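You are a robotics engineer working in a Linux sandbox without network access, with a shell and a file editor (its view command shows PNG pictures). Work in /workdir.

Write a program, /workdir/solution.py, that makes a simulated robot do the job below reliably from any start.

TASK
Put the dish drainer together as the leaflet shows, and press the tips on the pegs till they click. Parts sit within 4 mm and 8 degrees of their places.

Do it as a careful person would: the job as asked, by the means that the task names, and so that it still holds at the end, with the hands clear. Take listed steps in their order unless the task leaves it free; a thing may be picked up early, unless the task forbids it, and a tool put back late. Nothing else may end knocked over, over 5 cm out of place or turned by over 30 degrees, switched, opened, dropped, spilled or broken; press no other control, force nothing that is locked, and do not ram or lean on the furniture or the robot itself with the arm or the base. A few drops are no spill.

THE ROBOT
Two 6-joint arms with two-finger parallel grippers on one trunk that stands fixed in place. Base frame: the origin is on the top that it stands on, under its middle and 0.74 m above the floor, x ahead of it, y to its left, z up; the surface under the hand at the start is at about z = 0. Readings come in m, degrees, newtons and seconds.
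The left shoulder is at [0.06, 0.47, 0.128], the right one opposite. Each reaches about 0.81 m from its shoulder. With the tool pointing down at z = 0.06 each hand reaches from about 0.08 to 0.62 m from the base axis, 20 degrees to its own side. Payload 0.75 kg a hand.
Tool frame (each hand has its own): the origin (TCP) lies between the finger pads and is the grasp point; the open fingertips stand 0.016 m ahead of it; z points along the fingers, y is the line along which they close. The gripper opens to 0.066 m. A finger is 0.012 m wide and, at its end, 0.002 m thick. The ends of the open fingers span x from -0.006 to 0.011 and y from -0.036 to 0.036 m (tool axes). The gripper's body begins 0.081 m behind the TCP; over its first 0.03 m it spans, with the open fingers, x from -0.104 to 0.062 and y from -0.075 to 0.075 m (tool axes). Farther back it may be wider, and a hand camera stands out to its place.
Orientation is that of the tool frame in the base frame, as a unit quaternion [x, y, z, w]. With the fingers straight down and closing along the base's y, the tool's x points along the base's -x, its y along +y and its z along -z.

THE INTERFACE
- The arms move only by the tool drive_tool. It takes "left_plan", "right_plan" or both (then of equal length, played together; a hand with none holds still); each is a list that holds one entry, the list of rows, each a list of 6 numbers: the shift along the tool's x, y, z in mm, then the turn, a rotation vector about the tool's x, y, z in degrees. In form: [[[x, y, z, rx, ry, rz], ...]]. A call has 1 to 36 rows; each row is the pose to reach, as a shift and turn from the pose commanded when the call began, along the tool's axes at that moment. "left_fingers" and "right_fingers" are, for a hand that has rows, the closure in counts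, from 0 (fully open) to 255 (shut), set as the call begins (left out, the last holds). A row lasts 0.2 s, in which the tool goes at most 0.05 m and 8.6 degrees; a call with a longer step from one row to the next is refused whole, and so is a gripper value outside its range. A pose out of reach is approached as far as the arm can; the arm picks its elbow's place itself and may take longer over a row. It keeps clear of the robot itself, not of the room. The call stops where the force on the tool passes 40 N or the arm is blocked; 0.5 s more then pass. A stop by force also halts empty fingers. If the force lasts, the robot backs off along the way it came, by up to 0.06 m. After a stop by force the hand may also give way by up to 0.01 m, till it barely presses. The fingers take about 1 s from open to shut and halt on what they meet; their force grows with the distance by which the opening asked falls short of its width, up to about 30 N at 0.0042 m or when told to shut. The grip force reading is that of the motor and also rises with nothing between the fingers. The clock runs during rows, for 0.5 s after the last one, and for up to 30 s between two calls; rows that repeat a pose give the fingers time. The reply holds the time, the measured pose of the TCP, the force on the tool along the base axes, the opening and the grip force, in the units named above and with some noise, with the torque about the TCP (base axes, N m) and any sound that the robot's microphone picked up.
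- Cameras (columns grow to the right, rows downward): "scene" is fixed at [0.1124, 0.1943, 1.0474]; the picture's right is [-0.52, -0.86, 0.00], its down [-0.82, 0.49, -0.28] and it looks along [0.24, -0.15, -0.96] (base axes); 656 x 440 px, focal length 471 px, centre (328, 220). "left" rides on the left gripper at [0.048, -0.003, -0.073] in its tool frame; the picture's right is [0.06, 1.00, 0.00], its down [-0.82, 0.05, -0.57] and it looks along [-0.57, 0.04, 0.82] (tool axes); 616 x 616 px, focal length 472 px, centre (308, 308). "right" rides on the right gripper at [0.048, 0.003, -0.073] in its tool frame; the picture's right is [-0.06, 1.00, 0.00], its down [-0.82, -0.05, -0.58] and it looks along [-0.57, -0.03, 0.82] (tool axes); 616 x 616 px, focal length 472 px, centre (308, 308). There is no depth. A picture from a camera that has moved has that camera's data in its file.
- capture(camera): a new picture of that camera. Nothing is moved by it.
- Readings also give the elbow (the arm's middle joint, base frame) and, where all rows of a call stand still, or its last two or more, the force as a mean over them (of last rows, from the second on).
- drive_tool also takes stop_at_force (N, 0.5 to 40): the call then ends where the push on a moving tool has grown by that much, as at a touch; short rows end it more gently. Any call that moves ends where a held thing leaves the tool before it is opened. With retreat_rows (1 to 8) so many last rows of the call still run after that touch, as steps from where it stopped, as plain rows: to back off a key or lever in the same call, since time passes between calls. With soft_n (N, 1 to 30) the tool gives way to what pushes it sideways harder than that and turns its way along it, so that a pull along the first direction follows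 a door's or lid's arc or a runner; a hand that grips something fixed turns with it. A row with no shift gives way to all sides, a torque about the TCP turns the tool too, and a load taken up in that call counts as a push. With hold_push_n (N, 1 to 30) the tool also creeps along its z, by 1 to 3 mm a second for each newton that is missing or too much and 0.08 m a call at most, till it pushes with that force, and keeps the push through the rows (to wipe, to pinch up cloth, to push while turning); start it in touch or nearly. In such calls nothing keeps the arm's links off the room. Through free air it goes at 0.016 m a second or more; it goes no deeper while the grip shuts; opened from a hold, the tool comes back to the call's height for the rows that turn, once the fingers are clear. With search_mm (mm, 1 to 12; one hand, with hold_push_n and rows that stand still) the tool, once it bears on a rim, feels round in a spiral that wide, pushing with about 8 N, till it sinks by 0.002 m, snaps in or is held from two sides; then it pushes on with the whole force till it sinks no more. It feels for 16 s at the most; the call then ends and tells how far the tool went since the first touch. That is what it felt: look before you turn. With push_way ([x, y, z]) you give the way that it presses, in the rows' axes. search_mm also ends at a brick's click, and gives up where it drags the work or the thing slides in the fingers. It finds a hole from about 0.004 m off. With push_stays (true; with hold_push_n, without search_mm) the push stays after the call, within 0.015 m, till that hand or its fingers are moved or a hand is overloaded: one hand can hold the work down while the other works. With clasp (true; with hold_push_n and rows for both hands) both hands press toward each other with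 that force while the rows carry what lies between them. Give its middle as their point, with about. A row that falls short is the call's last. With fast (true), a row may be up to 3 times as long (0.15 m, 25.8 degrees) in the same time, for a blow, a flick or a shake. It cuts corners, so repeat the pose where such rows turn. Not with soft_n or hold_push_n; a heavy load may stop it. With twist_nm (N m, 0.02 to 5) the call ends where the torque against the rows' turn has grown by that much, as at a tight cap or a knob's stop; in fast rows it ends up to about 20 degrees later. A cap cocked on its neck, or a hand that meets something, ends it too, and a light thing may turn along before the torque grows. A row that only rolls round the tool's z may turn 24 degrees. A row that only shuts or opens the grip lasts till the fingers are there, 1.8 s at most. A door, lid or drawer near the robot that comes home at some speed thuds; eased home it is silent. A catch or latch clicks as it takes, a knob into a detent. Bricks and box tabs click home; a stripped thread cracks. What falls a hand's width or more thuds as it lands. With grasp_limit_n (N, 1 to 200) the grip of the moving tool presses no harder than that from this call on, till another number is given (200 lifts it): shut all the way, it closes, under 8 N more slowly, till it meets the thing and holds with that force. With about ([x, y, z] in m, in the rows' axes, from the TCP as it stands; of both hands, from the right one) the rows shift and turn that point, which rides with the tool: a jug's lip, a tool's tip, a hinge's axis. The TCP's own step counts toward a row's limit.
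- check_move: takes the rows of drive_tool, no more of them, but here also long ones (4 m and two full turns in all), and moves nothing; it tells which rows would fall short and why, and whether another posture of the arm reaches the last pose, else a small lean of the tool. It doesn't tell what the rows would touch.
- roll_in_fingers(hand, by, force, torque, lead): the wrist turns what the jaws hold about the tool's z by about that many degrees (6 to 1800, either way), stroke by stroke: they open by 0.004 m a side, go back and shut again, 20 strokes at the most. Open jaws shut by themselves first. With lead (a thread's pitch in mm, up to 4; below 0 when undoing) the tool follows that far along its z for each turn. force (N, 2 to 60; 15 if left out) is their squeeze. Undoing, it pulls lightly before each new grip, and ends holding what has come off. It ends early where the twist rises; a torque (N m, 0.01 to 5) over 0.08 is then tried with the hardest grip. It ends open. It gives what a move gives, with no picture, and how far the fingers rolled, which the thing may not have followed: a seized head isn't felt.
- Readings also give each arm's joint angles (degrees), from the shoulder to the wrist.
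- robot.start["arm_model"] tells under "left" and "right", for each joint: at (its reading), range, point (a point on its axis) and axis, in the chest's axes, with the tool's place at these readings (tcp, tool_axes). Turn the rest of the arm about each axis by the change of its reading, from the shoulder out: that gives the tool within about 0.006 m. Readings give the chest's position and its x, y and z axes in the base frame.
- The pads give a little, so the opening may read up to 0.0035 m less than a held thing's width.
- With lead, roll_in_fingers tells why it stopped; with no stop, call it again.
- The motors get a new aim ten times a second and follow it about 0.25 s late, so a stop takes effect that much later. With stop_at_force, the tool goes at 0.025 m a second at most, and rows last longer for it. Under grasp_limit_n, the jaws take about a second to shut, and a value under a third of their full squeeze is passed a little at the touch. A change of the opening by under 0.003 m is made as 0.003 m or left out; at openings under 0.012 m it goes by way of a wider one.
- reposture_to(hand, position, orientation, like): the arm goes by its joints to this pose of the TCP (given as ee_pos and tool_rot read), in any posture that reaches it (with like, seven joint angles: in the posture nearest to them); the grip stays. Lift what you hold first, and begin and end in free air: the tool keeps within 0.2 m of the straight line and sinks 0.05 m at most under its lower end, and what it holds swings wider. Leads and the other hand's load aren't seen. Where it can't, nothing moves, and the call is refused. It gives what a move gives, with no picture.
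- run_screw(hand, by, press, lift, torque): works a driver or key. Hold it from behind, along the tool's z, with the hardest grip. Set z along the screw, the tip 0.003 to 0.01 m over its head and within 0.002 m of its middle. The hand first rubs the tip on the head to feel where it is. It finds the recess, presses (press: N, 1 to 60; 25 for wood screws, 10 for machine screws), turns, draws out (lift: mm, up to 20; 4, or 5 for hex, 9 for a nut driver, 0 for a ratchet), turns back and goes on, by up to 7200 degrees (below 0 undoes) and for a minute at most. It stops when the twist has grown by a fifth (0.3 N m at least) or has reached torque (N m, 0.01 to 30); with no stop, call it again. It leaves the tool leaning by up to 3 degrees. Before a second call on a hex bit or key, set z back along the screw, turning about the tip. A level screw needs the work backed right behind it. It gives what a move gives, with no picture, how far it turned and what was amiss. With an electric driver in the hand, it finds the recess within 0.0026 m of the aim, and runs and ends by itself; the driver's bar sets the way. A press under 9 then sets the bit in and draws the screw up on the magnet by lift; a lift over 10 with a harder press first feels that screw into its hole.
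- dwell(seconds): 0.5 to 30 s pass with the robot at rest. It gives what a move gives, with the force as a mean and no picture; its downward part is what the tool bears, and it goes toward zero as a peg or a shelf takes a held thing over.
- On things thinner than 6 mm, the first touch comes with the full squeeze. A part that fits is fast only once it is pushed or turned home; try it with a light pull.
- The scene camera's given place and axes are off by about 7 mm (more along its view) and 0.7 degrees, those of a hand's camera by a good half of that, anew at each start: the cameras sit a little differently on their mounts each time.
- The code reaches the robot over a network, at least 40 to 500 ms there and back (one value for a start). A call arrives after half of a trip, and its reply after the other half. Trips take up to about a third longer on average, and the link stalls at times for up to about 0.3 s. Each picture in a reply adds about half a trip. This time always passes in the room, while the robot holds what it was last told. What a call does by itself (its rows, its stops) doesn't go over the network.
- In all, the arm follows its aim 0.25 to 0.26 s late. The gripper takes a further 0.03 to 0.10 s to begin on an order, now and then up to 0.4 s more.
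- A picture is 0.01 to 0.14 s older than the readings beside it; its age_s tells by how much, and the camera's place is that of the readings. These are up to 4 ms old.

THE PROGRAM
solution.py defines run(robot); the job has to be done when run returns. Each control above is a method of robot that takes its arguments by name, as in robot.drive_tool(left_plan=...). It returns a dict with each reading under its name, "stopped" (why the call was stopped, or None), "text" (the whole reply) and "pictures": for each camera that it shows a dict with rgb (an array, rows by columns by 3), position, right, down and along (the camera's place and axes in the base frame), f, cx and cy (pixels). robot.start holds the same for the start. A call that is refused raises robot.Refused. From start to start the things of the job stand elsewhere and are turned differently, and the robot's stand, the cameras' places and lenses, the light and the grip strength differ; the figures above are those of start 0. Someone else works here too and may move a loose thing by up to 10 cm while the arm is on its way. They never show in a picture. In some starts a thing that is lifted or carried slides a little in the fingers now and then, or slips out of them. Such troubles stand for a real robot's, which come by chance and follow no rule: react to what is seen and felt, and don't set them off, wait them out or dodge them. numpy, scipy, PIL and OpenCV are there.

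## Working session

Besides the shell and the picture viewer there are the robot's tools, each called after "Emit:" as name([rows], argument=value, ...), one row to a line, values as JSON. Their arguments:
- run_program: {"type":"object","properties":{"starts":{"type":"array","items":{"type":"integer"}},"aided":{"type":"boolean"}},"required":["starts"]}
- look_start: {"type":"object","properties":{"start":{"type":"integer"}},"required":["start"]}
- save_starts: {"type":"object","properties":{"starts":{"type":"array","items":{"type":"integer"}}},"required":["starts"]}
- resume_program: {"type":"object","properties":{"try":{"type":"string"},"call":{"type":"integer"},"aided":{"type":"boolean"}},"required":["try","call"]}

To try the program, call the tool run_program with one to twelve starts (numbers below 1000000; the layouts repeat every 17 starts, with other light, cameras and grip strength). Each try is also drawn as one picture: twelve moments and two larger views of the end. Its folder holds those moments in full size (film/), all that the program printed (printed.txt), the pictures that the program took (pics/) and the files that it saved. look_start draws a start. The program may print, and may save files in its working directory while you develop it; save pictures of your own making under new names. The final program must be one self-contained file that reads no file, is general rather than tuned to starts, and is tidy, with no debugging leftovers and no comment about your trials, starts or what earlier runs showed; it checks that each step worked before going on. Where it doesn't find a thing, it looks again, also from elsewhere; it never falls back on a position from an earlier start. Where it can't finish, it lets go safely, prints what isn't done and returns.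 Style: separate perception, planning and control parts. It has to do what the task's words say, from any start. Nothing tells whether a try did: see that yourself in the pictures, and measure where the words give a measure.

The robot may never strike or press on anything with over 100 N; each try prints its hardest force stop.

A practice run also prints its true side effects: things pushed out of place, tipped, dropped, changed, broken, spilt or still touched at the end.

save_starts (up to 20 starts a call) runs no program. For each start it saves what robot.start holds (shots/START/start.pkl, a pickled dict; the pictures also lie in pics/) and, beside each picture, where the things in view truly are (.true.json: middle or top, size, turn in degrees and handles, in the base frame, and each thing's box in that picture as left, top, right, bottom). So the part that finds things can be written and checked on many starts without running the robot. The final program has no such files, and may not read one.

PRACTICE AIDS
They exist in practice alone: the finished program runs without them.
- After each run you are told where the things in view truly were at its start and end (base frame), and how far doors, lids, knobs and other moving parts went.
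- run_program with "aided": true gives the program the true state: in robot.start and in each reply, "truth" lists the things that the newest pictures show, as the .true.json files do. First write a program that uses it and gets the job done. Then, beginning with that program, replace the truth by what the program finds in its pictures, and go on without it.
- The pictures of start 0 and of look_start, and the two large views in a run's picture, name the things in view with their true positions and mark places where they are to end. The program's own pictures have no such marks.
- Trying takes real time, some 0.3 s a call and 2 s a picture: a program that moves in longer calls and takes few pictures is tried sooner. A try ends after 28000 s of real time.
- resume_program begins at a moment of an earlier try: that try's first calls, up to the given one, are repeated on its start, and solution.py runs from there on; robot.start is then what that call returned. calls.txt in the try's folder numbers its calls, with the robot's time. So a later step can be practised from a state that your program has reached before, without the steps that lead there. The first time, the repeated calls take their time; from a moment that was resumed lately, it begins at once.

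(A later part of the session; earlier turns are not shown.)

```bash
cd /workdir && cat src/a1_geometry.py src/a2_linkage.py src/b_shapes.py
```

```text
import copy
from functools import lru_cache

import numpy as np
import cv2
from scipy.spatial.transform import Rotation

MM = 0.001
UP = np.array([0.0, 0.0, 1.0])


# ======================================================================================
# Geometry: poses are 4 x 4 matrices; small motions are (shift, rotation vector).
# ======================================================================================

def pose(position=(0, 0, 0), rotation=None):
    T = np.eye(4)
    T[:3, 3] = position
    if rotation is not None:
        T[:3, :3] = rotation
    return T


def turn(vector):
    return cv2.Rodrigues(np.asarray(vector, float))[0]


def turn_vector(R):
    return Rotation.from_matrix(R[..., :3, :3]).as_rotvec()


def from_axes(axes):
    return Rotation.from_matrix(np.array(axes, float).T).as_matrix()


def spin(axis, degrees):
    return pose(rotation=turn(np.eye(3)['xyz'.index(axis)] * np.radians(degrees)))


def upright(x, y, yaw=0.0, z=0.0):
    return pose((x, y, z)) @ spin('z', yaw)


def yaw_of(T):
    return np.degrees(np.arctan2(T[1, 0], T[0, 0]))


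def lean_of(T):
    return np.degrees(np.arccos(np.clip(T[2, 2], -1, 1)))


def inverse(T):
    return pose(-T[:3, :3].T @ T[:3, 3], T[:3, :3].T)


def apply(T, points):
    return np.asarray(points) @ T[:3, :3].T + T[:3, 3]


def motion(step):
    return pose(step[:3], turn(step[3:]))


def step_of(T):
    return np.r_[T[:3, 3], turn_vector(T)]


def cross_matrix(v):
    return np.array([[0, -v[2], v[1]], [v[2], 0, -v[0]], [-v[1], v[0], 0]])


def adjoint(T):
    """Carries a small motion given in T's own frame into the frame that T is given in."""
    A = np.zeros((6, 6))
    A[:3, :3] = A[3:, 3:] = T[:3, :3]
    A[:3, 3:] = cross_matrix(T[:3, 3]) @ T[:3, :3]
    return A


def unit(v):
    v = np.asarray(v, float)
    return v / np.maximum(np.linalg.norm(v, axis=-1, keepdims=True), 1e-12)


def spread(shift_mm, turn_degrees, pivot=(0, 0, 0)):
    """Covariance of a pose from its standard deviations; the turns are about the pivot."""
    sigma = np.r_[np.broadcast_to(shift_mm, 3) * MM, np.radians(np.broadcast_to(turn_degrees, 3))]
    carry = adjoint(pose(pivot))
    return carry @ np.diag(sigma ** 2) @ carry.T


def flat_spread(shift_mm, turn_degrees):
    """Covariance of a thing that stands on the table."""
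    return spread((shift_mm, shift_mm, 0.4), (0.1, 0.1, max(turn_degrees, 0.01)))


def is_near(A, B, distance, degrees):
    return (np.linalg.norm(A[:3, 3] - B[:3, 3]) < distance
            and np.linalg.norm(turn_vector(inverse(A) @ B)) < np.radians(degrees))


def raised(T, height):
    return pose((0, 0, height)) @ T


def about(axis, angles):
    """Turns about one axis (0, 1 or 2) as poses, for an array of angles."""
    T = np.zeros(np.shape(angles) + (4, 4))
    i, j = (axis + 1) % 3, (axis + 2) % 3
    T[..., axis, axis] = T[..., 3, 3] = 1
    T[..., i, i] = T[..., j, j] = np.cos(angles)
    T[..., j, i] = np.sin(angles)
    T[..., i, j] = -T[..., j, i]
    return T


class Linkage:
    """An arm's kinematics, from the robot's model of it: waist, shoulder, elbow and a ball wrist."""

    AXES = (2, 1, 1, 0, 1, 0)
    FLANGE = spin('y', 90)

    def __init__(self, model, chest):
        at, limits, points, axes = (np.array(model[key], float)[[0, 1, 3, 4, 5, 6]]
                                    for key in ('at', 'range', 'point', 'axis'))
        self.shoulder, elbow, wrist = apply(chest, points[[1, 2, 4]])
        self.first_tool = chest @ pose(model['tcp'], from_axes(model['tool_axes']))
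        self.lengths = np.linalg.norm(np.diff([self.shoulder, elbow, wrist, self.first_tool[:3, 3]], axis=0), axis=1)
        self.links = [pose((length, 0, 0)) for length in (0, *self.lengths[:2], 0, self.lengths[2], 0)]
        self.limits = np.tile([-np.pi, np.pi], (6, 1))
        q = min((self.solve(self.first_tool, way) for way in (1, -1)),
                key=lambda q: np.linalg.norm(self.frames(q)[1][:3, 3] - elbow))
        signs = np.sign((self.jacobian(q)[3:].T * (axes @ chest[:3, :3].T)).sum(1))
        limits = np.sort(q[:, None] + signs[:, None] * np.radians(limits - at[:, None]))
        self.limits = limits - 2 * np.pi * np.round(limits.mean(1, keepdims=True) / (2 * np.pi))

    def frames(self, q):
        """The frame at the far end of each joint's link; x runs along the link."""
        T, frames = pose(self.shoulder), []
        for k, axis in enumerate(self.AXES):
            T = T @ about(axis, q[..., k]) @ self.links[k]
            frames.append(T)
        return frames

    def tool(self, q):
        return self.frames(q)[-1] @ self.FLANGE

    def jacobian(self, q):
        """The tool's shift and turn along the base's axes for a turn of each joint."""
        frames = self.frames(q)
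        axes = np.array([T[:3, axis] for T, axis in zip(frames, self.AXES)])
        pivots = np.array([self.shoulder] + [T[:3, 3] for T in frames[:-1]])
        return np.vstack([np.cross(axes, frames[-1][:3, 3] - pivots).T, axes.T])

    def solve(self, T, elbow_way=1):
        """The joint angles, elbow up, for one tool pose or many; too far a pose gives a straight arm."""
        upper, fore, hand = self.lengths
        w = T[..., :3, 3] - hand * T[..., :3, 2] - self.shoulder
        bend = elbow_way * np.arccos(np.clip(((w ** 2).sum(-1) - upper ** 2 - fore ** 2) / (2 * upper * fore), -1, 1))
        waist = np.arctan2(w[..., 1], w[..., 0])
        lift = (-np.arctan2(w[..., 2], np.hypot(w[..., 0], w[..., 1]))
                - np.arctan2(fore * np.sin(bend), upper + fore * np.cos(bend)))
        R = np.swapaxes(about(2, waist) @ about(1, lift + bend), -1, -2) @ T @ self.FLANGE.T
        q = np.stack([waist, lift, bend, np.arctan2(R[..., 1, 0], -R[..., 2, 0]),
                      np.arccos(np.clip(R[..., 0, 0], -1, 1)), np.arctan2(R[..., 0, 1], R[..., 0, 2])], -1)
        middle = self.limits.mean(1)
        return (q - middle + np.pi) % (2 * np.pi) - np.pi + middle

    def room(self, q):
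        """How many degrees the nearest joint is from its end, from a straight elbow or from a straight wrist."""
        ends = np.minimum(q - self.limits[:, 0], self.limits[:, 1] - q).min(-1)
        return np.minimum(np.degrees(ends) - 2, np.minimum(np.degrees(q[..., 2]) - 16, np.degrees(q[..., 4]) - 12))


# ======================================================================================
# Shapes: the parts as lofted surfaces (sizes in mm), with their edges and what they hide.
# ======================================================================================

# How a surface differs from what lies behind it: a direction in RGB for faces that look up,
# one for walls, and the weight of a plain step in brightness of either sign.
GREY = np.ones(3) / 3
TEAL_HUE = np.array([-0.9, 0.5, 0.4])
WOOD_HUE = np.array([0.7, 0.0, -0.7])
LOOKS = {
    'plain': (0 * GREY, 0 * GREY, 1.0),
    'dark': (-0.8 * GREY, -0.8 * GREY, 0.2),
    'boss': (0.7 * GREY, -0.7 * GREY, 0.3),
    'teal': (TEAL_HUE, TEAL_HUE, 0.1),
    'wood': (WOOD_HUE, WOOD_HUE, 0.5),
}


def circle(radius, z, centre=(0, 0), n=28):
    a = np.linspace(0, 2 * np.pi, n, endpoint=False)
    return np.c_[centre[0] + radius * np.cos(a), centre[1] + radius * np.sin(a), np.full(n, z)]


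def rounded(length, width, radius, z, centre=(0, 0), n=7):
    corners = []
    for k, (sx, sy) in enumerate(((1, 1), (-1, 1), (-1, -1), (1, -1))):
        a = (k + (np.linspace(0, 1, n) if n > 1 else np.array([0.5]))) * np.pi / 2
        corners.append(np.c_[centre[0] + sx * (length / 2 - radius) + radius * np.cos(a),
                             centre[1] + sy * (width / 2 - radius) + radius * np.sin(a), np.full(n, z)])
    return np.vstack(corners)


class Loft:
    """A surface through closed rings that run anticlockwise about the way from one ring to the next."""

    def __init__(self, rings, look='plain', pitch=2.0):
        V = np.array(rings, float) * MM
        W = np.roll(V, -1, 1)
        quads = np.stack([V[:-1], W[:-1], W[1:], V[1:]], 2)
        normals = unit(np.cross(quads[:, :, 2] - quads[:, :, 0], quads[:, :, 3] - quads[:, :, 1]))
        self.vertices, self.quads, self.normals = V.reshape(-1, 3), quads.reshape(-1, 4, 3), normals.reshape(-1, 3)
        start = np.vstack([V[1:-1].reshape(-1, 3), V[:-1].reshape(-1, 3)])
        way = np.vstack([W[1:-1].reshape(-1, 3), V[1:].reshape(-1, 3)]) - start
        left = np.vstack([normals[1:].reshape(-1, 3), np.roll(normals, 1, 1).reshape(-1, 3)])
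        right = np.vstack([normals[:-1].reshape(-1, 3), self.normals])
        length = np.linalg.norm(way, axis=1)
        count = np.where(length > 1e-4, np.maximum(1, np.round(length / (pitch * MM))), 0).astype(int)
        i = np.repeat(np.arange(len(way)), count)
        share = (np.arange(len(i)) - np.repeat(np.cumsum(count) - count, count) + 0.5) / count[i]
        self.points, self.tangents = start[i] + share[:, None] * way[i], unit(way[i])
        self.left, self.right, self.span = left[i], right[i], length[i] / count[i]
        self.sharp = (self.left * self.right).sum(1) < np.cos(np.radians(25))
        self.convex = (np.cross(self.left, self.right) * self.tangents).sum(1) > 0
        self.top_hue, self.wall_hue, self.unsigned = (np.repeat([v], len(i), 0) for v in LOOKS[look])

    def hides(self, M, Q):
        """Which of the points Q lie behind this surface, posed by M; all in a camera's frame."""
        V = apply(M, self.vertices)
        near = np.full(len(Q), V[:, 2].max() > 0.005)
        if V[:, 2].min() > 0.005:
            rays, bounds = Q[:, :2] / Q[:, 2:], V[:, :2] / V[:, 2:]
            near &= ((rays >= bounds.min(0)) & (rays <= bounds.max(0))).all(1)
        if near.any():
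            C, n = apply(M, self.quads), self.normals @ M[:3, :3].T
            depth = (C[:, 0] * n).sum(1)
            C, n, depth = C[depth < -1e-9], n[depth < -1e-9], depth[depth < -1e-9]
            q = Q[near] - 1.2 * MM * unit(Q[near])
            hit = q @ n.T < depth
            for k in range(4):
                hit &= q @ np.cross(C[:, k], C[:, (k + 1) % 4]).T <= 1e-15
            near[near] = hit.any(1)
        return near


class Shape:
    def __init__(self, *lofts):
        self.lofts = lofts
        for name in 'vertices points tangents left right span sharp convex top_hue wall_hue unsigned'.split():
            setattr(self, name, np.concatenate([getattr(loft, name) for loft in lofts]))
        self.middle, self.tint = (self.vertices.min(0) + self.vertices.max(0)) / 2, lofts[0].top_hue[0]
        self.reach = np.linalg.norm(self.vertices - self.middle, axis=1).max()

    def hides(self, M, Q):
        hidden = np.zeros(len(Q), bool)
        for loft in self.lofts:
            hidden |= loft.hides(M, Q)
        return hidden

    def edges(self, M, up):
        """The outline and crease samples that face a camera, and how each should look.

        M takes the shape into the camera's frame; up is given in that frame."""
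        ray = unit(inverse(M)[:3, 3] - self.points)
        a, b = (ray * self.left).sum(1), (ray * self.right).sum(1)
        outline = (a * b < 0) & self.convex
        i = np.flatnonzero(outline | (self.sharp & (a > 0.06) & (b > 0.06)))
        up = M[:3, :3].T @ up
        lit_left, lit_right, left_shows = self.left[i] @ up, self.right[i] @ up, a[i] > 0
        on_top = np.where(left_shows, lit_left, lit_right) > 0.5
        hue = np.where(on_top[:, None], self.top_hue[i], self.wall_hue[i]) * np.where(left_shows, -1, 1)[:, None]
        shading = np.sign(lit_right - lit_left) * (np.abs(lit_right - lit_left) > 0.25)
        hue = np.where(outline[i, None], hue, 0.65 * shading[:, None] * GREY)
        return i, hue, np.where(outline[i], self.unsigned[i], 1 - 0.65 * np.abs(shading))


def lathe(profile, centre=(0, 0), look='plain', pitch=2.0):
    return Loft([circle(radius, z, centre) for radius, z in profile], look, pitch)


def walls(profile, length, width, radius, centre=(0, 0), look='plain', pitch=2.0):
    """A rounded rectangle drawn through (inset, z) steps; an inset of None closes the face."""
    n = 7 if radius else 1
    return Loft([rounded(0, 0, 0, z, centre, n) if inset is None else
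                 rounded(length - 2 * inset, width - 2 * inset, max(radius - inset, 0) if radius else 0, z, centre, n)
                 for inset, z in profile], look, pitch)


HOOP_SOCKETS = [-125.0, -92.0, -59.0, -26.0]
HOOP_HALF_SPAN = 40.0
PEG_SOCKETS = [(30.0, 50.0), (30.0, -50.0), (110.0, -55.0)]
CUP_FRAME = (105.0, 38.0)
FLOOR_Z, SOCKET_Z, FRAME_Z = 14.0, 34.0, 28.0
HOLDER_Z, HOLDER_SOCKET_Z = 18.0, 42.0
HOLDER_HOOPS = [-60.0, -20.0, 20.0, 60.0]
HOLDER_PEGS = [-75.0, -30.0, 15.0]
HOLDER_DIVIDER = 64.0
TIP_WIDTH, TIP_HEIGHT = 19.6, 21.8


def base_shape():
    rim = [(None, 0), (0.9, 0), (0, 3), (0, 21.3), (1, 22), (4.1, 22), (5, FLOOR_Z), (None, FLOOR_Z)]

    def socket(outer, mouth, bore, centre):
        return lathe([(outer + 0.2, FLOOR_Z), (outer, FLOOR_Z), (outer, SOCKET_Z), (mouth, SOCKET_Z),
                      (bore, SOCKET_Z - 1.6), (bore, FLOOR_Z)], centre, 'boss')
    frame = [(-0.2, FLOOR_Z), (0, FLOOR_Z), (0, FRAME_Z), (2, FRAME_Z), (3.8, FRAME_Z - 2.2), (3.8, FLOOR_Z)]
    return Shape(walls(rim, 310, 200, 20, look='dark', pitch=4),
                 *[socket(7.65, 5.0, 3.43, (x, s * HOOP_HALF_SPAN)) for x in HOOP_SOCKETS for s in (1, -1)],
                 *[socket(9.55, 6.92, 5.35, centre) for centre in PEG_SOCKETS],
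                 walls(frame, 61.2, 89.2, 14.6, CUP_FRAME, 'boss'))


def board(length, width):
    return walls([(None, 0), (0, 0), (0, HOLDER_Z), (None, HOLDER_Z)], length, width, 0, look='wood', pitch=3)


def holder_socket(foot, top, mouth, z, centre):
    return lathe([(foot + 0.2, HOLDER_Z), (foot, HOLDER_Z), (top, z), (mouth, z), (mouth - 1, z - 1.6), (mouth - 1, HOLDER_Z)],
                 centre)


def hoop_holder_shape():
    return Shape(board(170, 120), *[holder_socket(8.2, 7.4, 4.8, HOLDER_SOCKET_Z, (x, s * HOOP_HALF_SPAN))
                                    for x in HOLDER_HOOPS for s in (1, -1)])


def peg_holder_shape():
    cheek = [(-0.2, HOLDER_Z), (0, HOLDER_Z), (0, HOLDER_SOCKET_Z), (None, HOLDER_SOCKET_Z)]
    return Shape(board(190, 80), *[holder_socket(10.3, 9.4, 6.8, 38.4, (x, 0)) for x in HOLDER_PEGS],
                 *[walls(cheek, 50.4, 5.6, 0, (HOLDER_DIVIDER, s * 5.8)) for s in (1, -1)])


def hoop_path(height, radius=3.0, bend=18.7):
    """The wire's middle line as (y, z) with its direction."""
    path = [((HOOP_HALF_SPAN, 0.0), (0, 1))]
    for middle, first in ((HOOP_HALF_SPAN - bend, 0), (bend - HOOP_HALF_SPAN, 90)):
        for a in np.radians(first + np.linspace(0, 90, 8)):
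            path.append(((middle + bend * np.cos(a), height - radius - bend + bend * np.sin(a)),
                         (-np.sin(a), np.cos(a))))
    return path + [((-HOOP_HALF_SPAN, 0.0), (0, -1))]


def hoop_shape(height):
    path = hoop_path(height)
    a = np.linspace(0, 2 * np.pi, 16, endpoint=False)[:, None]
    radii = [0] + [3.02] * len(path) + [0]
    return Shape(Loft([np.array([0, y, z]) + r * (np.cos(a) * [1, 0, 0] + np.sin(a) * [0, dz, -dy])
                       for ((y, z), (dy, dz)), r in zip(path[:1] + path + path[-1:], radii)]))


def peg_shape():
    return Shape(lathe([(0, 0), (5.1, 0), (5.1, 21), (8.1, 21), (7, 108), (4, 108), (4, 117), (3, 118), (0, 118)]))


@lru_cache
def tip_shape(width=TIP_WIDTH):
    """The rubber tip; a grip squashes it along its y to a lesser width."""
    profile = [(0, 10), (4.3, 10), (4.3, 0), (7.5, 0), (9.8, 1.7), (9.8, 17.5), (8, TIP_HEIGHT), (0, TIP_HEIGHT)]
    return Shape(Loft([circle(radius, z) * [1, width / TIP_WIDTH, 1] for radius, z in profile], 'teal', 1.5))


def cup_shape():
    ribs = [walls([(0, 3), (0, 85.5), (None, 85.5)], 4, 3, 0, (sx * 21, sy * 4), pitch=4) for sx in (1, -1) for sy in (1, -1)]
    return Shape(walls([(None, 0), (0, 0), (0, 89), (3, 89), (3, 3), (None, 3)], 52, 80, 10), *ribs)


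def divider_shape():
    face = np.vstack([rounded(44.8, 112, 12, 0)[:14], rounded(44.8, 112, 4, 0)[14:]])
    return Shape(Loft([np.c_[k * face[:, 0], np.full(len(face), y), k * face[:, 1] + 56]
                       for k, y in ((0, 2), (1, 2), (1, -2), (0, -2))], 'teal'))


LEAFLET_FACE = pose((0, -95 * MM, 7 * MM)) @ spin('x', 60)


def leaflet_shape():
    def plate(length, width, centre, low, high):
        steps = [(None, low), (0, low), (0, high), (None, high)]
        rings = [rounded(*((0, 0) if inset is None else (length, width)), 0, z, centre, 1) for inset, z in steps]
        return Loft([apply(LEAFLET_FACE, ring * MM) / MM for ring in rings], pitch=8)
    return Shape(plate(420, 297, (0, 148.5), -4, 0),
                 *[plate(133, 86, (134.2 * i, 50.8 + 87.3 * j), 0, 0.2) for i in (-1, 0, 1) for j in range(3)])


SHAPES = {'leaflet': leaflet_shape(), 'base': base_shape(), 'hoop holder': hoop_holder_shape(), 'peg holder': peg_holder_shape(),
          'tall hoop': hoop_shape(108.3), 'low hoop': hoop_shape(71.2), 'peg': peg_shape(), 'tip': tip_shape(),
          'cup': cup_shape(), 'divider': divider_shape()}



# ======================================================================================
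# Bodies: the same things and the robot as prisms and balls, for distances.
# ======================================================================================

class Prism:
    """A box between two corners (mm) whose upright edges may be rounded."""

    def __init__(self, low, high, radius=0.0, frame=np.eye(4)):
        low, high = np.array(low) * MM, np.array(high) * MM
        self.frame, self.half, self.radius = frame @ pose((low + high) / 2), (high - low) / 2, radius * MM
        self.corners = apply(self.frame, self.half * (2 * np.indices((2, 2, 2)).reshape(3, -1).T - 1))

    def distance(self, points):
        d = np.abs((points - self.frame[:3, 3]) @ self.frame[:3, :3]) - self.half + [self.radius, self.radius, 0]

        def joined(a, b):
            return np.hypot(np.maximum(a, 0), np.maximum(b, 0)) + np.minimum(np.maximum(a, b), 0)
        return joined(joined(d[:, 0], d[:, 1]) - self.radius, d[:, 2])

    def balls(self, least=0.003):
        """Balls (x, y, z, radius) that about fill the box."""
        r = max(self.half.min(), least)
        ticks = [np.linspace(r - h, h - r, int(np.ceil(1.4 * (h - r) / r)) + 1) if h > r else [0.0] for h in self.half]
        centres = apply(self.frame, np.stack(np.meshgrid(*ticks), -1).reshape(-1, 3))
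        return np.c_[centres, np.full(len(centres), r * (1.0 if self.radius else 1.2))]

    def loft(self):
        (x, y, z), ends = self.half / MM, ((0, -1), (2, -1), (2, 1), (0, 1))
        return Loft([apply(self.frame, rounded(k * x, k * y, 0, s * z, n=1) * MM) / MM for k, s in ends], pitch=50)


class Body:
    def __init__(self, *prisms):
        self.prisms = prisms
        corners = np.vstack([prism.corners for prism in prisms])
        self.low, self.high = corners.min(0), corners.max(0)

    def gaps(self, balls, far=0.06):
        """The gap of each ball, given in the body's frame, up to far."""
        gaps = np.full(balls.shape[:-1], far)
        near = (np.maximum(self.low - balls[..., :3], balls[..., :3] - self.high) < balls[..., 3:] + far).all(-1)
        if near.any():
            close = balls[near]
            gaps[near] = np.minimum(np.min([p.distance(close[:, :3]) for p in self.prisms], 0) - close[:, 3], far)
        return gaps

    def balls(self, least=0.003):
        return np.vstack([prism.balls(least) for prism in self.prisms])


def moved(T, balls):
    """Balls carried by one pose or by each of many."""
    centres = balls[..., :3] @ np.swapaxes(T[..., :3, :3], -1, -2) + T[..., None, :3, 3]
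    return np.concatenate([centres, np.broadcast_to(balls[..., 3:], centres.shape[:-1] + (1,))], -1)


def block(length, width, low, high, centre=(0, 0), radius=0.0):
    x, y = centre
    return Prism((x - length / 2, y - width / 2, low), (x + length / 2, y + width / 2, high), radius)


def post(radius, low, high, centre=(0, 0)):
    return block(2 * radius, 2 * radius, low, high, centre, radius)


def fence(length, width, wall, low, high, centre=(0, 0)):
    x, y = centre
    return [block(wall, width, low, high, (x + s * (length - wall) / 2, y)) for s in (1, -1)] + \
           [block(length, wall, low, high, (x, y + s * (width - wall) / 2)) for s in (1, -1)]


def hoop_body(height):
    return Body(block(6, 62, height - 6, height), *[post(3, 0, height - 12, (0, s * HOOP_HALF_SPAN)) for s in (1, -1)],
                *[block(6, 9, height - 13, height - 4, (0, s * 35)) for s in (1, -1)])


BODIES = {
    'leaflet': Body(Prism((-215, -5, -20), (215, 302, 5), frame=LEAFLET_FACE), block(420, 130, 0, 110, (0, 35))),
    'base': Body(block(310, 200, 0, FLOOR_Z, radius=20), *fence(310, 200, 5, 0, 22),
                 *fence(61, 89, 4, FLOOR_Z, FRAME_Z, CUP_FRAME), *[post(9.6, 0, SOCKET_Z, at) for at in PEG_SOCKETS],
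                 *[post(7.7, 0, SOCKET_Z, (x, s * HOOP_HALF_SPAN)) for x in HOOP_SOCKETS for s in (1, -1)]),
    'hoop holder': Body(block(170, 120, 0, HOLDER_Z), *[post(8.3, 0, HOLDER_SOCKET_Z, (x, s * HOOP_HALF_SPAN))
                                                        for x in HOLDER_HOOPS for s in (1, -1)]),
    'peg holder': Body(block(190, 80, 0, HOLDER_Z), block(52, 17, 0, HOLDER_SOCKET_Z, (HOLDER_DIVIDER, 0)),
                       *[post(10.3, 0, HOLDER_SOCKET_Z, (x, 0)) for x in HOLDER_PEGS]),
    'tall hoop': hoop_body(108), 'low hoop': hoop_body(71),
    'peg': Body(post(8, 0, 118)), 'tip': Body(post(10, 0, 22)), 'divider': Body(block(44.5, 4, 0, 112)),
    'cup': Body(*fence(52, 80, 3, 0, 89), block(52, 80, 0, 3)),
}

# The robot: upper arm and forearm in their links' frames, the hand without its fingers in the tool's.
UPPER_ARM = Body(Prism((-300, -42, -32), (30, 42, 72)))
FOREARM = Body(Prism((-320, -38, -32), (20, 38, 32)))
PALM = Body(Prism((-21, -76, -99), (21, 76, -74)), Prism((-38, -36, -180), (24, 36, -98)),
            Prism((38, -9, -96), (58, 9, -76)), Prism((-107, -30, -135), (-58, 30, -96)))
SHOULDER_STAND = Body(post(62, -128, 25), block(260, 200, -128, -106, (-40, 0), 40))
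TRUNK = Body(post(55, 0, 90), Prism((-30, -45, 0), (30, 45, 750), 30, pose((0, 0, 0.06)) @ spin('y', -17)))

# Room that the arms keep out of: for good, and until it is known what stands there.
BEYOND_TABLE = Body(Prism((-1000, -1300, 0), (1000, -690, 220)), Prism((-1000, 600, 0), (1000, 1300, 1200)),
                    Prism((715, -1300, 0), (1300, 1300, 1200)))
UNSEEN_PARTS = Body(Prism((90, -620, 0), (800, 620, 135)))
UNSEEN_LEAFLET = Body(Prism((470, -300, 0), (800, 370, 270)))

# A finger as sections along the tool's z: z, x from, x to, y from and y to, counted from its tip's face.
FINGER = np.array([[15.5, -1, 9.3, 0, 1.6], [-38, -16, 22, 4, 21], [-44, -18, 29, 4.5, 27], [-74, -21, 24, 7, 29]])
PAD_X, FINGERTIP_Z, FULL_GAP = 4.0 * MM, 15.5 * MM, 66 * MM


def finger_rings(gap, side, sections=FINGER):
    return np.array([[(x, side * (gap / 2 / MM + y), z) for x, y in ((x0, y0), (x0, y1), (x1, y1), (x1, y0))[::side]]
                     for z, x0, x1, y0, y1 in sections])


def finger_balls(gap):
    levels = np.array([15.5, 11, 6, 0, -7, -15, -24, -34, -44, -54, -64])
    sections = np.array([np.interp(-levels, -FINGER[:, 0], column) for column in FINGER.T]).T
    rings = np.vstack([finger_rings(gap, side, sections) for side in (1, -1)])
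    points = np.concatenate([rings, (rings + rings[:, ::-1])[:, :2] / 2], 1).reshape(-1, 3) * MM
    return np.c_[points, 0.5 * MM + 0.02 * (FINGERTIP_Z - points[:, 2])]
```

```bash
cd /workdir && cat src/c_vision.py src/d_belief.py
```

```text
# ======================================================================================
# Perception 1: matching a shape's edges to one picture.
# ======================================================================================

def sample(image, uv):
    uv = np.asarray(uv, np.float32)
    flat = uv.reshape(-1, 2)
    padded = np.zeros((-(-len(flat) // 1024) * 1024, 2), np.float32)
    padded[:len(flat)] = flat
    values = cv2.remap(image, padded.reshape(-1, 1024, 2), None, cv2.INTER_LINEAR)
    return values.reshape((-1,) + image.shape[2:])[:len(flat)].reshape(uv.shape[:-1] + image.shape[2:])


class Lens:
    """A pinhole camera. up: the room's upward way in its frame; blocked: pixels that the robot fills."""

    def __init__(self, f, centre, blocked, up):
        self.f, self.centre, self.blocked, self.up = f, centre, blocked, up
        self.size = np.array(blocked.shape[::-1])

    def project(self, Q):
        return self.centre + self.f * Q[..., :2] / np.maximum(Q[..., 2:], 1e-3)

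    def ray(self, uv):
        uv = np.asarray(uv, float)
        return np.concatenate([(uv - self.centre) / self.f, np.ones(uv.shape[:-1] + (1,))], -1)

    def frames(self, Q, border=3):
        uv = self.project(Q)
        return (Q[..., 2] > 0.02) & (uv > border).all(-1) & (uv < self.size - 1 - border).all(-1)

    def shows(self, Q):
        inside = self.frames(Q)
        at = np.where(inside[..., None], self.project(Q), 0).astype(int)
        return inside & (self.blocked[at[..., 1], at[..., 0]] == 0)

    def block(self, Q, margin):
        """Marks the pixels of the convex body with the corners Q."""
        if Q[:, 2].min() > 0.004:
            hull = cv2.convexHull(self.project(Q).round().astype(np.int32))
            cv2.fillConvexPoly(self.blocked, hull, 1)
            cv2.polylines(self.blocked, [hull], True, 1, int(2 * margin) + 1)


class Shot(Lens):
    """A picture with its camera, and its colour gradients relative to the local brightness."""

    def __init__(self, picture):
        self.rgb = np.asarray(picture['rgb'])[..., :3]
        self.given = pose(picture['position'], from_axes([picture[key] for key in ('right', 'down', 'along')]))
        super().__init__(picture['f'], np.array([picture['cx'], picture['cy']]) - 0.5,
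                         np.zeros(self.rgb.shape[:2], np.uint8), self.given[2, :3])
        self.smooth = cv2.GaussianBlur(self.rgb.astype(np.float32), (0, 0), 0.8)
        self.gx = cv2.Sobel(self.smooth, cv2.CV_32F, 1, 0) / 8
        self.gy = cv2.Sobel(self.smooth, cv2.CV_32F, 0, 1) / 8
        self.level = cv2.GaussianBlur(self.smooth.mean(2), (0, 0), 1.5) + 25
        slope = np.hypot(self.gx.mean(2), self.gy.mean(2)) / self.level
        self.noise = max(0.004, 1.6 * float(np.median(slope)))
        self.fields = {}

    def firmness(self, slope):
        """How surely a gradient of this size is an edge, from 0 to 1."""
        x = np.maximum(slope - self.noise, 0) / 0.014
        return x / (1 + x)

    def field(self, blur, tint):
        """Blurred edge directions: as doubled angles, so that clutter cancels, and as steps in one colour."""
        key = (round(2 * np.log2(blur)), *tint)
        if key not in self.fields:
            xx, yy, xy = ((a * b).mean(2) for a, b in ((self.gx, self.gx), (self.gy, self.gy), (self.gx, self.gy)))
            gain = self.firmness(np.sqrt(xx + yy) / self.level) / (xx + yy + 1e-9)
            step = np.dstack([self.gx @ tint, self.gy @ tint])
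            size = np.linalg.norm(step, axis=2, keepdims=True) + 1e-9
            field = np.dstack([gain * (xx - yy), gain * 2 * xy, step / size * self.firmness(size / self.level[..., None])])
            field = (field * (self.blocked == 0)[..., None]).astype(np.float32)
            field = (cv2.GaussianBlur(field, (0, 0), blur) - cv2.blur(field, (int(3 * blur) * 2 + 1,) * 2)) * max(1.6, blur)
            self.fields[key] = field / np.maximum(np.linalg.norm(field, axis=2, keepdims=True) / 1.3, 1)
        return self.fields[key]


class Edges:
    """The edge samples of a shape that a picture shows. covers: (shape, pose) of what may hide them."""

    def __init__(self, shot, shape, M, covers=(), most=900, whole=False):
        i, hue, unsigned = shape.edges(M, shot.up)
        Q = apply(M, shape.points[i])
        along = shape.tangents[i] @ M[:3, :3].T * shape.span[i, None]
        length = np.linalg.norm(shot.project(Q + along / 2) - shot.project(Q - along / 2), axis=1)
        keep = np.flatnonzero((Q[:, 2] > 0.02) if whole else shot.shows(Q))
        self.share = len(keep) / max(len(Q), 1)
        spacing = max(2.5, np.minimum(length[keep], 8).sum() / most)
        marks = np.floor(np.cumsum(np.minimum(length[keep], spacing)) / spacing)
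        keep = keep[np.diff(marks, prepend=0) > 0]
        keep = keep[~shape.hides(M, Q[keep])]
        self.share /= max(len(keep), 1)
        for cover, place in covers:
            keep = keep[~cover.hides(place, Q[keep])]
        self.share *= len(keep)
        self.shot, self.M, self.tint = shot, M, shape.tint
        self.points, self.tangents = shape.points[i[keep]], shape.tangents[i[keep]]
        self.hue, self.unsigned = hue[keep].astype(np.float32), unsigned[keep].astype(np.float32)
        self.length = np.clip(length[keep], spacing, max(spacing, 8))

    def __len__(self):
        return len(self.points)

    def linear(self, M):
        """Pixels, unit normals, and the pixels' travel along these for a small motion of the shape."""
        R, Q = M[:3, :3], apply(M, self.points)
        uv = self.shot.project(Q)
        t = unit(self.shot.project(Q + self.tangents @ R.T * 1e-4) - uv)
        n = np.c_[-t[:, 1], t[:, 0]]
        depth = np.maximum(Q[:, 2:], 1e-3)
        push = np.c_[n, -(n * Q[:, :2] / depth).sum(1)] * self.shot.f / depth @ R
        return uv, n, np.c_[push, np.cross(self.points, push)]

    def candidates(self, uv, n, reach):
        """Offsets along the normals of the steps that the picture has there, and their firmness."""
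        shot, s = self.shot, np.arange(-reach - 1, reach + 2)
        t = np.c_[n[:, 1], -n[:, 0]]
        line = uv[:, None] + s[:, None] * n[:, None]
        strip = line + np.array([-1.3, 0, 1.3])[:, None, None, None] * t[:, None]
        gx, gy = sample(shot.gx, strip).mean(0), sample(shot.gy, strip).mean(0)
        across = gx * n[:, None, :1] + gy * n[:, None, 1:]
        aslant = np.abs((gx * t[:, None, :1] + gy * t[:, None, 1:]).mean(2))
        step = (np.maximum((across * self.hue[:, None]).sum(2), 0) + self.unsigned[:, None] * np.abs(across.mean(2)))
        a, b, c = step[:, :-2], step[:, 1:-1], step[:, 2:]
        slope = (b - 0.7 * aslant[:, 1:-1]) / np.maximum(sample(shot.level, line[:, 1:-1]), 25)
        firm = shot.firmness(slope) * ((b >= a) & (b > c)) * (sample(shot.blocked, line[:, 1:-1]) == 0)
        offset = s[1:-1] + np.clip(0.5 * (a - c) / np.minimum(a - 2 * b + c, -1e-6), -0.5, 0.5)
        best = np.argsort(-firm, 1)[:, :max(2, int(reach * 0.7))]
        return np.take_along_axis(offset, best, 1), np.take_along_axis(firm, best, 1)

    def scan(self, poses, blur):
        """The mean edge evidence at each of many poses near the one that these edges were taken at."""
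        _, n, _ = self.linear(self.M)
        sign = np.clip(self.hue @ self.tint / max(self.tint @ self.tint, 1e-9), -1, 1)[:, None]
        facing = np.c_[np.c_[n[:, 0] ** 2 - n[:, 1] ** 2, 2 * n[:, 0] * n[:, 1]] * (1 - 0.7 * np.abs(sign)), sign * n]
        facing = (facing * (self.length / self.length.sum())[:, None]).astype(np.float32)
        lens = np.array([[self.shot.f, 0, self.shot.centre[0]], [0, self.shot.f, self.shot.centre[1]], [0, 0, 1]])
        rows = (lens @ poses[:, :3]).astype(np.float32).transpose(1, 0, 2)
        points, merits = np.c_[self.points, np.ones(len(self))].astype(np.float32).T, []
        for k in range(0, len(poses), 10000):
            u, v, depth = rows[:, k:k + 10000] @ points
            values = cv2.remap(self.shot.field(blur, self.tint), u / depth, v / depth, cv2.INTER_LINEAR)
            merits.append(values.reshape(len(values), -1) @ facing.ravel())
        return np.concatenate(merits)


class Match:
    """A fitted pose M. information and pull: what the picture alone says about a small motion from it.

    score: how much of the edges in view was found; seen: their length in pixels; share: how much of
    the shape is in view; strain: the squared distance from the expected pose in standard deviations."""

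    def __init__(self, M, information=np.zeros((6, 6)), pull=np.zeros(6), score=0.0, seen=0.0, share=0.0, strain=0.0):
        self.M, self.information, self.pull = M, information, pull
        self.score, self.seen, self.share, self.strain = score, seen, share, strain


EDGE_RUN = 30.0  # pixels of edge that count as one independent measurement


def refine(shot, shape, start, expected, covariance, covers=(), widths=(4.0, 2.5, 1.5, 0.9, 0.6)):
    """Fits a pose near start, held toward the expected one; matches are soft and narrow step by step."""
    M, stiffness, edges = start, np.linalg.inv(covariance), None
    for k, width in enumerate(widths):
        if k in (0, len(widths) - 2):
            edges = Edges(shot, shape, M, covers, 400 if k < len(widths) - 2 else 900)
        if len(edges) < 8:
            return Match(start)
        uv, n, J = edges.linear(M)
        offsets, firm = edges.candidates(uv, n, int(3 * width + 1.5))
        away, step = step_of(inverse(expected) @ M), np.zeros(6)
        for _ in range(8):
            share = firm ** 2 * np.exp(-0.5 * ((offsets - (J @ step)[:, None]) / width) ** 2)
            total = share.sum(1)
            target = (share * offsets).sum(1) / (total + 1e-12)
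            weight = total / (total + 0.12) * edges.length / EDGE_RUN / (0.35 + 0.25 * width) ** 2
            information = J.T @ (J * weight[:, None])
            step = np.linalg.solve(information + stiffness, J.T @ (weight * target) - stiffness @ away)
        M = M @ motion(step)
    found = (firm * np.exp(-0.5 * ((offsets - (J @ step)[:, None]) / 0.8) ** 2)).max(1)
    away = away + step
    return Match(M, information, J.T @ (weight * (target - J @ step)),
                 float(found @ edges.length / edges.length.sum()), float(edges.length.sum()), edges.share,
                 float(away @ stiffness @ away))


def locate(shot, shape, expected, covariance, covers=(), tries=3):
    """Finds a shape anywhere that the covariance of its expected pose allows."""
    edges = Edges(shot, shape, expected, covers, 160)
    if len(edges) < 8:
        return Match(expected)
    uv, _, J = edges.linear(expected)
    _, _, J_along = Edges.linear(turned_edges(edges, expected), expected)
    root = np.linalg.cholesky(covariance)
    travel = root.T @ (J.T @ J + J_along.T @ J_along) @ root / len(edges)
    sizes, modes = np.linalg.eigh(travel)
    sizes = np.sqrt(np.maximum(sizes, 0))
    starts = [expected]
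    if sizes[-1] > 1.5:
        spacing = 2.5
        while np.prod(2 * np.floor(3 * sizes / spacing) + 1) > 9000:
            spacing *= 1.15
        ticks = [np.arange(-(3 * s // spacing), 3 * s // spacing + 1) * spacing / max(s, 1e-9) for s in sizes]
        grid = np.stack(np.meshgrid(*ticks), -1).reshape(-1, 6)
        grid = grid[(grid ** 2).sum(1) < 14]
        steps = grid @ (root @ modes).T
        moves = np.tile(np.eye(4), (len(steps), 1, 1))
        moves[:, :3, :3], moves[:, :3, 3] = Rotation.from_rotvec(steps[:, 3:]).as_matrix(), steps[:, :3]
        merit = edges.scan(expected @ moves, 1.5 if spacing < 3.5 else 2.5 if spacing < 6 else 4.0)
        merit -= 0.002 * (grid ** 2).sum(1)
        starts = [expected] * (tries > 1)
        for _ in range(tries):
            best = merit.argmax()
            if np.isfinite(merit[best]) and (tries == 1 or grid[best].any()):
                starts.append(expected @ moves[best])
            merit[np.linalg.norm((grid - grid[best]) * sizes, axis=1) < 2.2 * spacing] = -np.inf
    matches = [refine(shot, shape, start, expected, covariance, covers) for start in starts]
    return max(matches, key=lambda m: m.score * min(1.0, m.seen / edges.length.sum()) ** 0.5 - 0.002 * m.strain)


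def turned_edges(edges, M):
    """The same samples with tangents at right angles in the picture, to measure travel along the edges."""
    other = copy.copy(edges)
    other.tangents = unit(np.cross(edges.tangents, edges.points - inverse(M)[:3, 3]))
    return other


# ======================================================================================
# Perception 2: one Kalman filter over the arms' errors, the cameras and all things.
# ======================================================================================

JOINT_DOUBT = np.radians([1.0, 0.6, 1.5, 2.0, 2.0, 2.5])
JOINT_DRIFT = np.radians([0.02, 0.02, 0.02, 0.03, 0.03, 0.03])


class Belief:
    """A tree of uncertain poses. Its roots are the table (None) and the two tools.

    A tool lies where its arm's readings put it once each joint's unknown offset is added."""

    def __init__(self, linkages):
        self.linkages = linkages
        self.P = np.zeros((0, 0))
        self.slot, self.parent, self.local, self.offsets, self.angles = {}, {}, {}, {}, {}
        for side, linkage in linkages.items():
            self.offsets[side], self.angles[side] = np.zeros(6), linkage.solve(linkage.first_tool)
            self.renew(side, np.diag(JOINT_DOUBT ** 2))

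    def renew(self, name, covariance):
        if name not in self.slot:
            self.slot[name] = slice(len(self.P), len(self.P) + 6)
            self.P = np.pad(self.P, (0, 6))
        own = self.slot[name]
        self.P[own] = self.P[:, own] = 0
        self.P[own, own] = covariance

    def put(self, name, parent, local, covariance):
        self.parent[name], self.local[name] = parent, local
        self.renew(name, covariance)

    def loosen(self, name, covariance):
        self.P[self.slot[name], self.slot[name]] += covariance

    def state(self):
        return self.P.copy(), dict(self.parent), dict(self.local), dict(self.offsets)

    def restore(self, state):
        self.P, self.parent, self.local, self.offsets = state

    def joints(self, side):
        return self.angles[side] + self.offsets[side]

    def pose(self, name):
        if name is None:
            return np.eye(4)
        if name in self.linkages:
            return self.linkages[name].tool(self.joints(name))
        return self.pose(self.parent[name]) @ self.local[name]

    def sensitivity(self, name):
        """How a pose moves, in its own frame, with each of the filter's unknowns."""
        J = np.zeros((6, len(self.P)))
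        if name in self.linkages:
            back = adjoint(pose(rotation=self.pose(name)[:3, :3].T))
            J[:, self.slot[name]] = back @ self.linkages[name].jacobian(self.joints(name))
        elif name is not None:
            J = adjoint(inverse(self.local[name])) @ self.sensitivity(self.parent[name])
            J[:, self.slot[name]] += np.eye(6)
        return J

    def between(self, frame, name):
        M = inverse(self.pose(frame)) @ self.pose(name)
        return M, self.sensitivity(name) - adjoint(inverse(M)) @ self.sensitivity(frame)

    def expect(self, frame, name):
        """The pose of a thing in the frame of another, with its covariance."""
        M, J = self.between(frame, name)
        return M, J @ self.P @ J.T + spread(0.02, 0.005)

    def attach(self, name, parent, turned=np.eye(4)):
        """From now on the thing moves with this parent."""
        M, J = self.between(parent, name)
        change = np.eye(len(self.P))
        change[self.slot[name]] = adjoint(inverse(turned)) @ J
        self.P = change @ self.P @ change.T
        self.parent[name], self.local[name] = parent, M @ turned

    def learn(self, frame, name, match):
        """Takes in a measured pose of a thing in a frame, by an iterated update."""
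        total = np.zeros(len(self.P))
        for _ in range(3):
            M, J = self.between(frame, name)
            gain = self.P @ J.T @ np.linalg.inv(np.eye(6) + match.information @ J @ self.P @ J.T)
            wanted = gain @ (match.information @ (step_of(inverse(M) @ match.M) + J @ total) + match.pull)
            self.shift(wanted - total)
            total = wanted
        self.P = self.P - gain @ match.information @ J @ self.P
        self.P = (self.P + self.P.T) / 2

    def shift(self, steps):
        for name, own in self.slot.items():
            if name in self.linkages:
                self.offsets[name] = self.offsets[name] + steps[own]
            else:
                self.local[name] = self.local[name] @ motion(steps[own])
```

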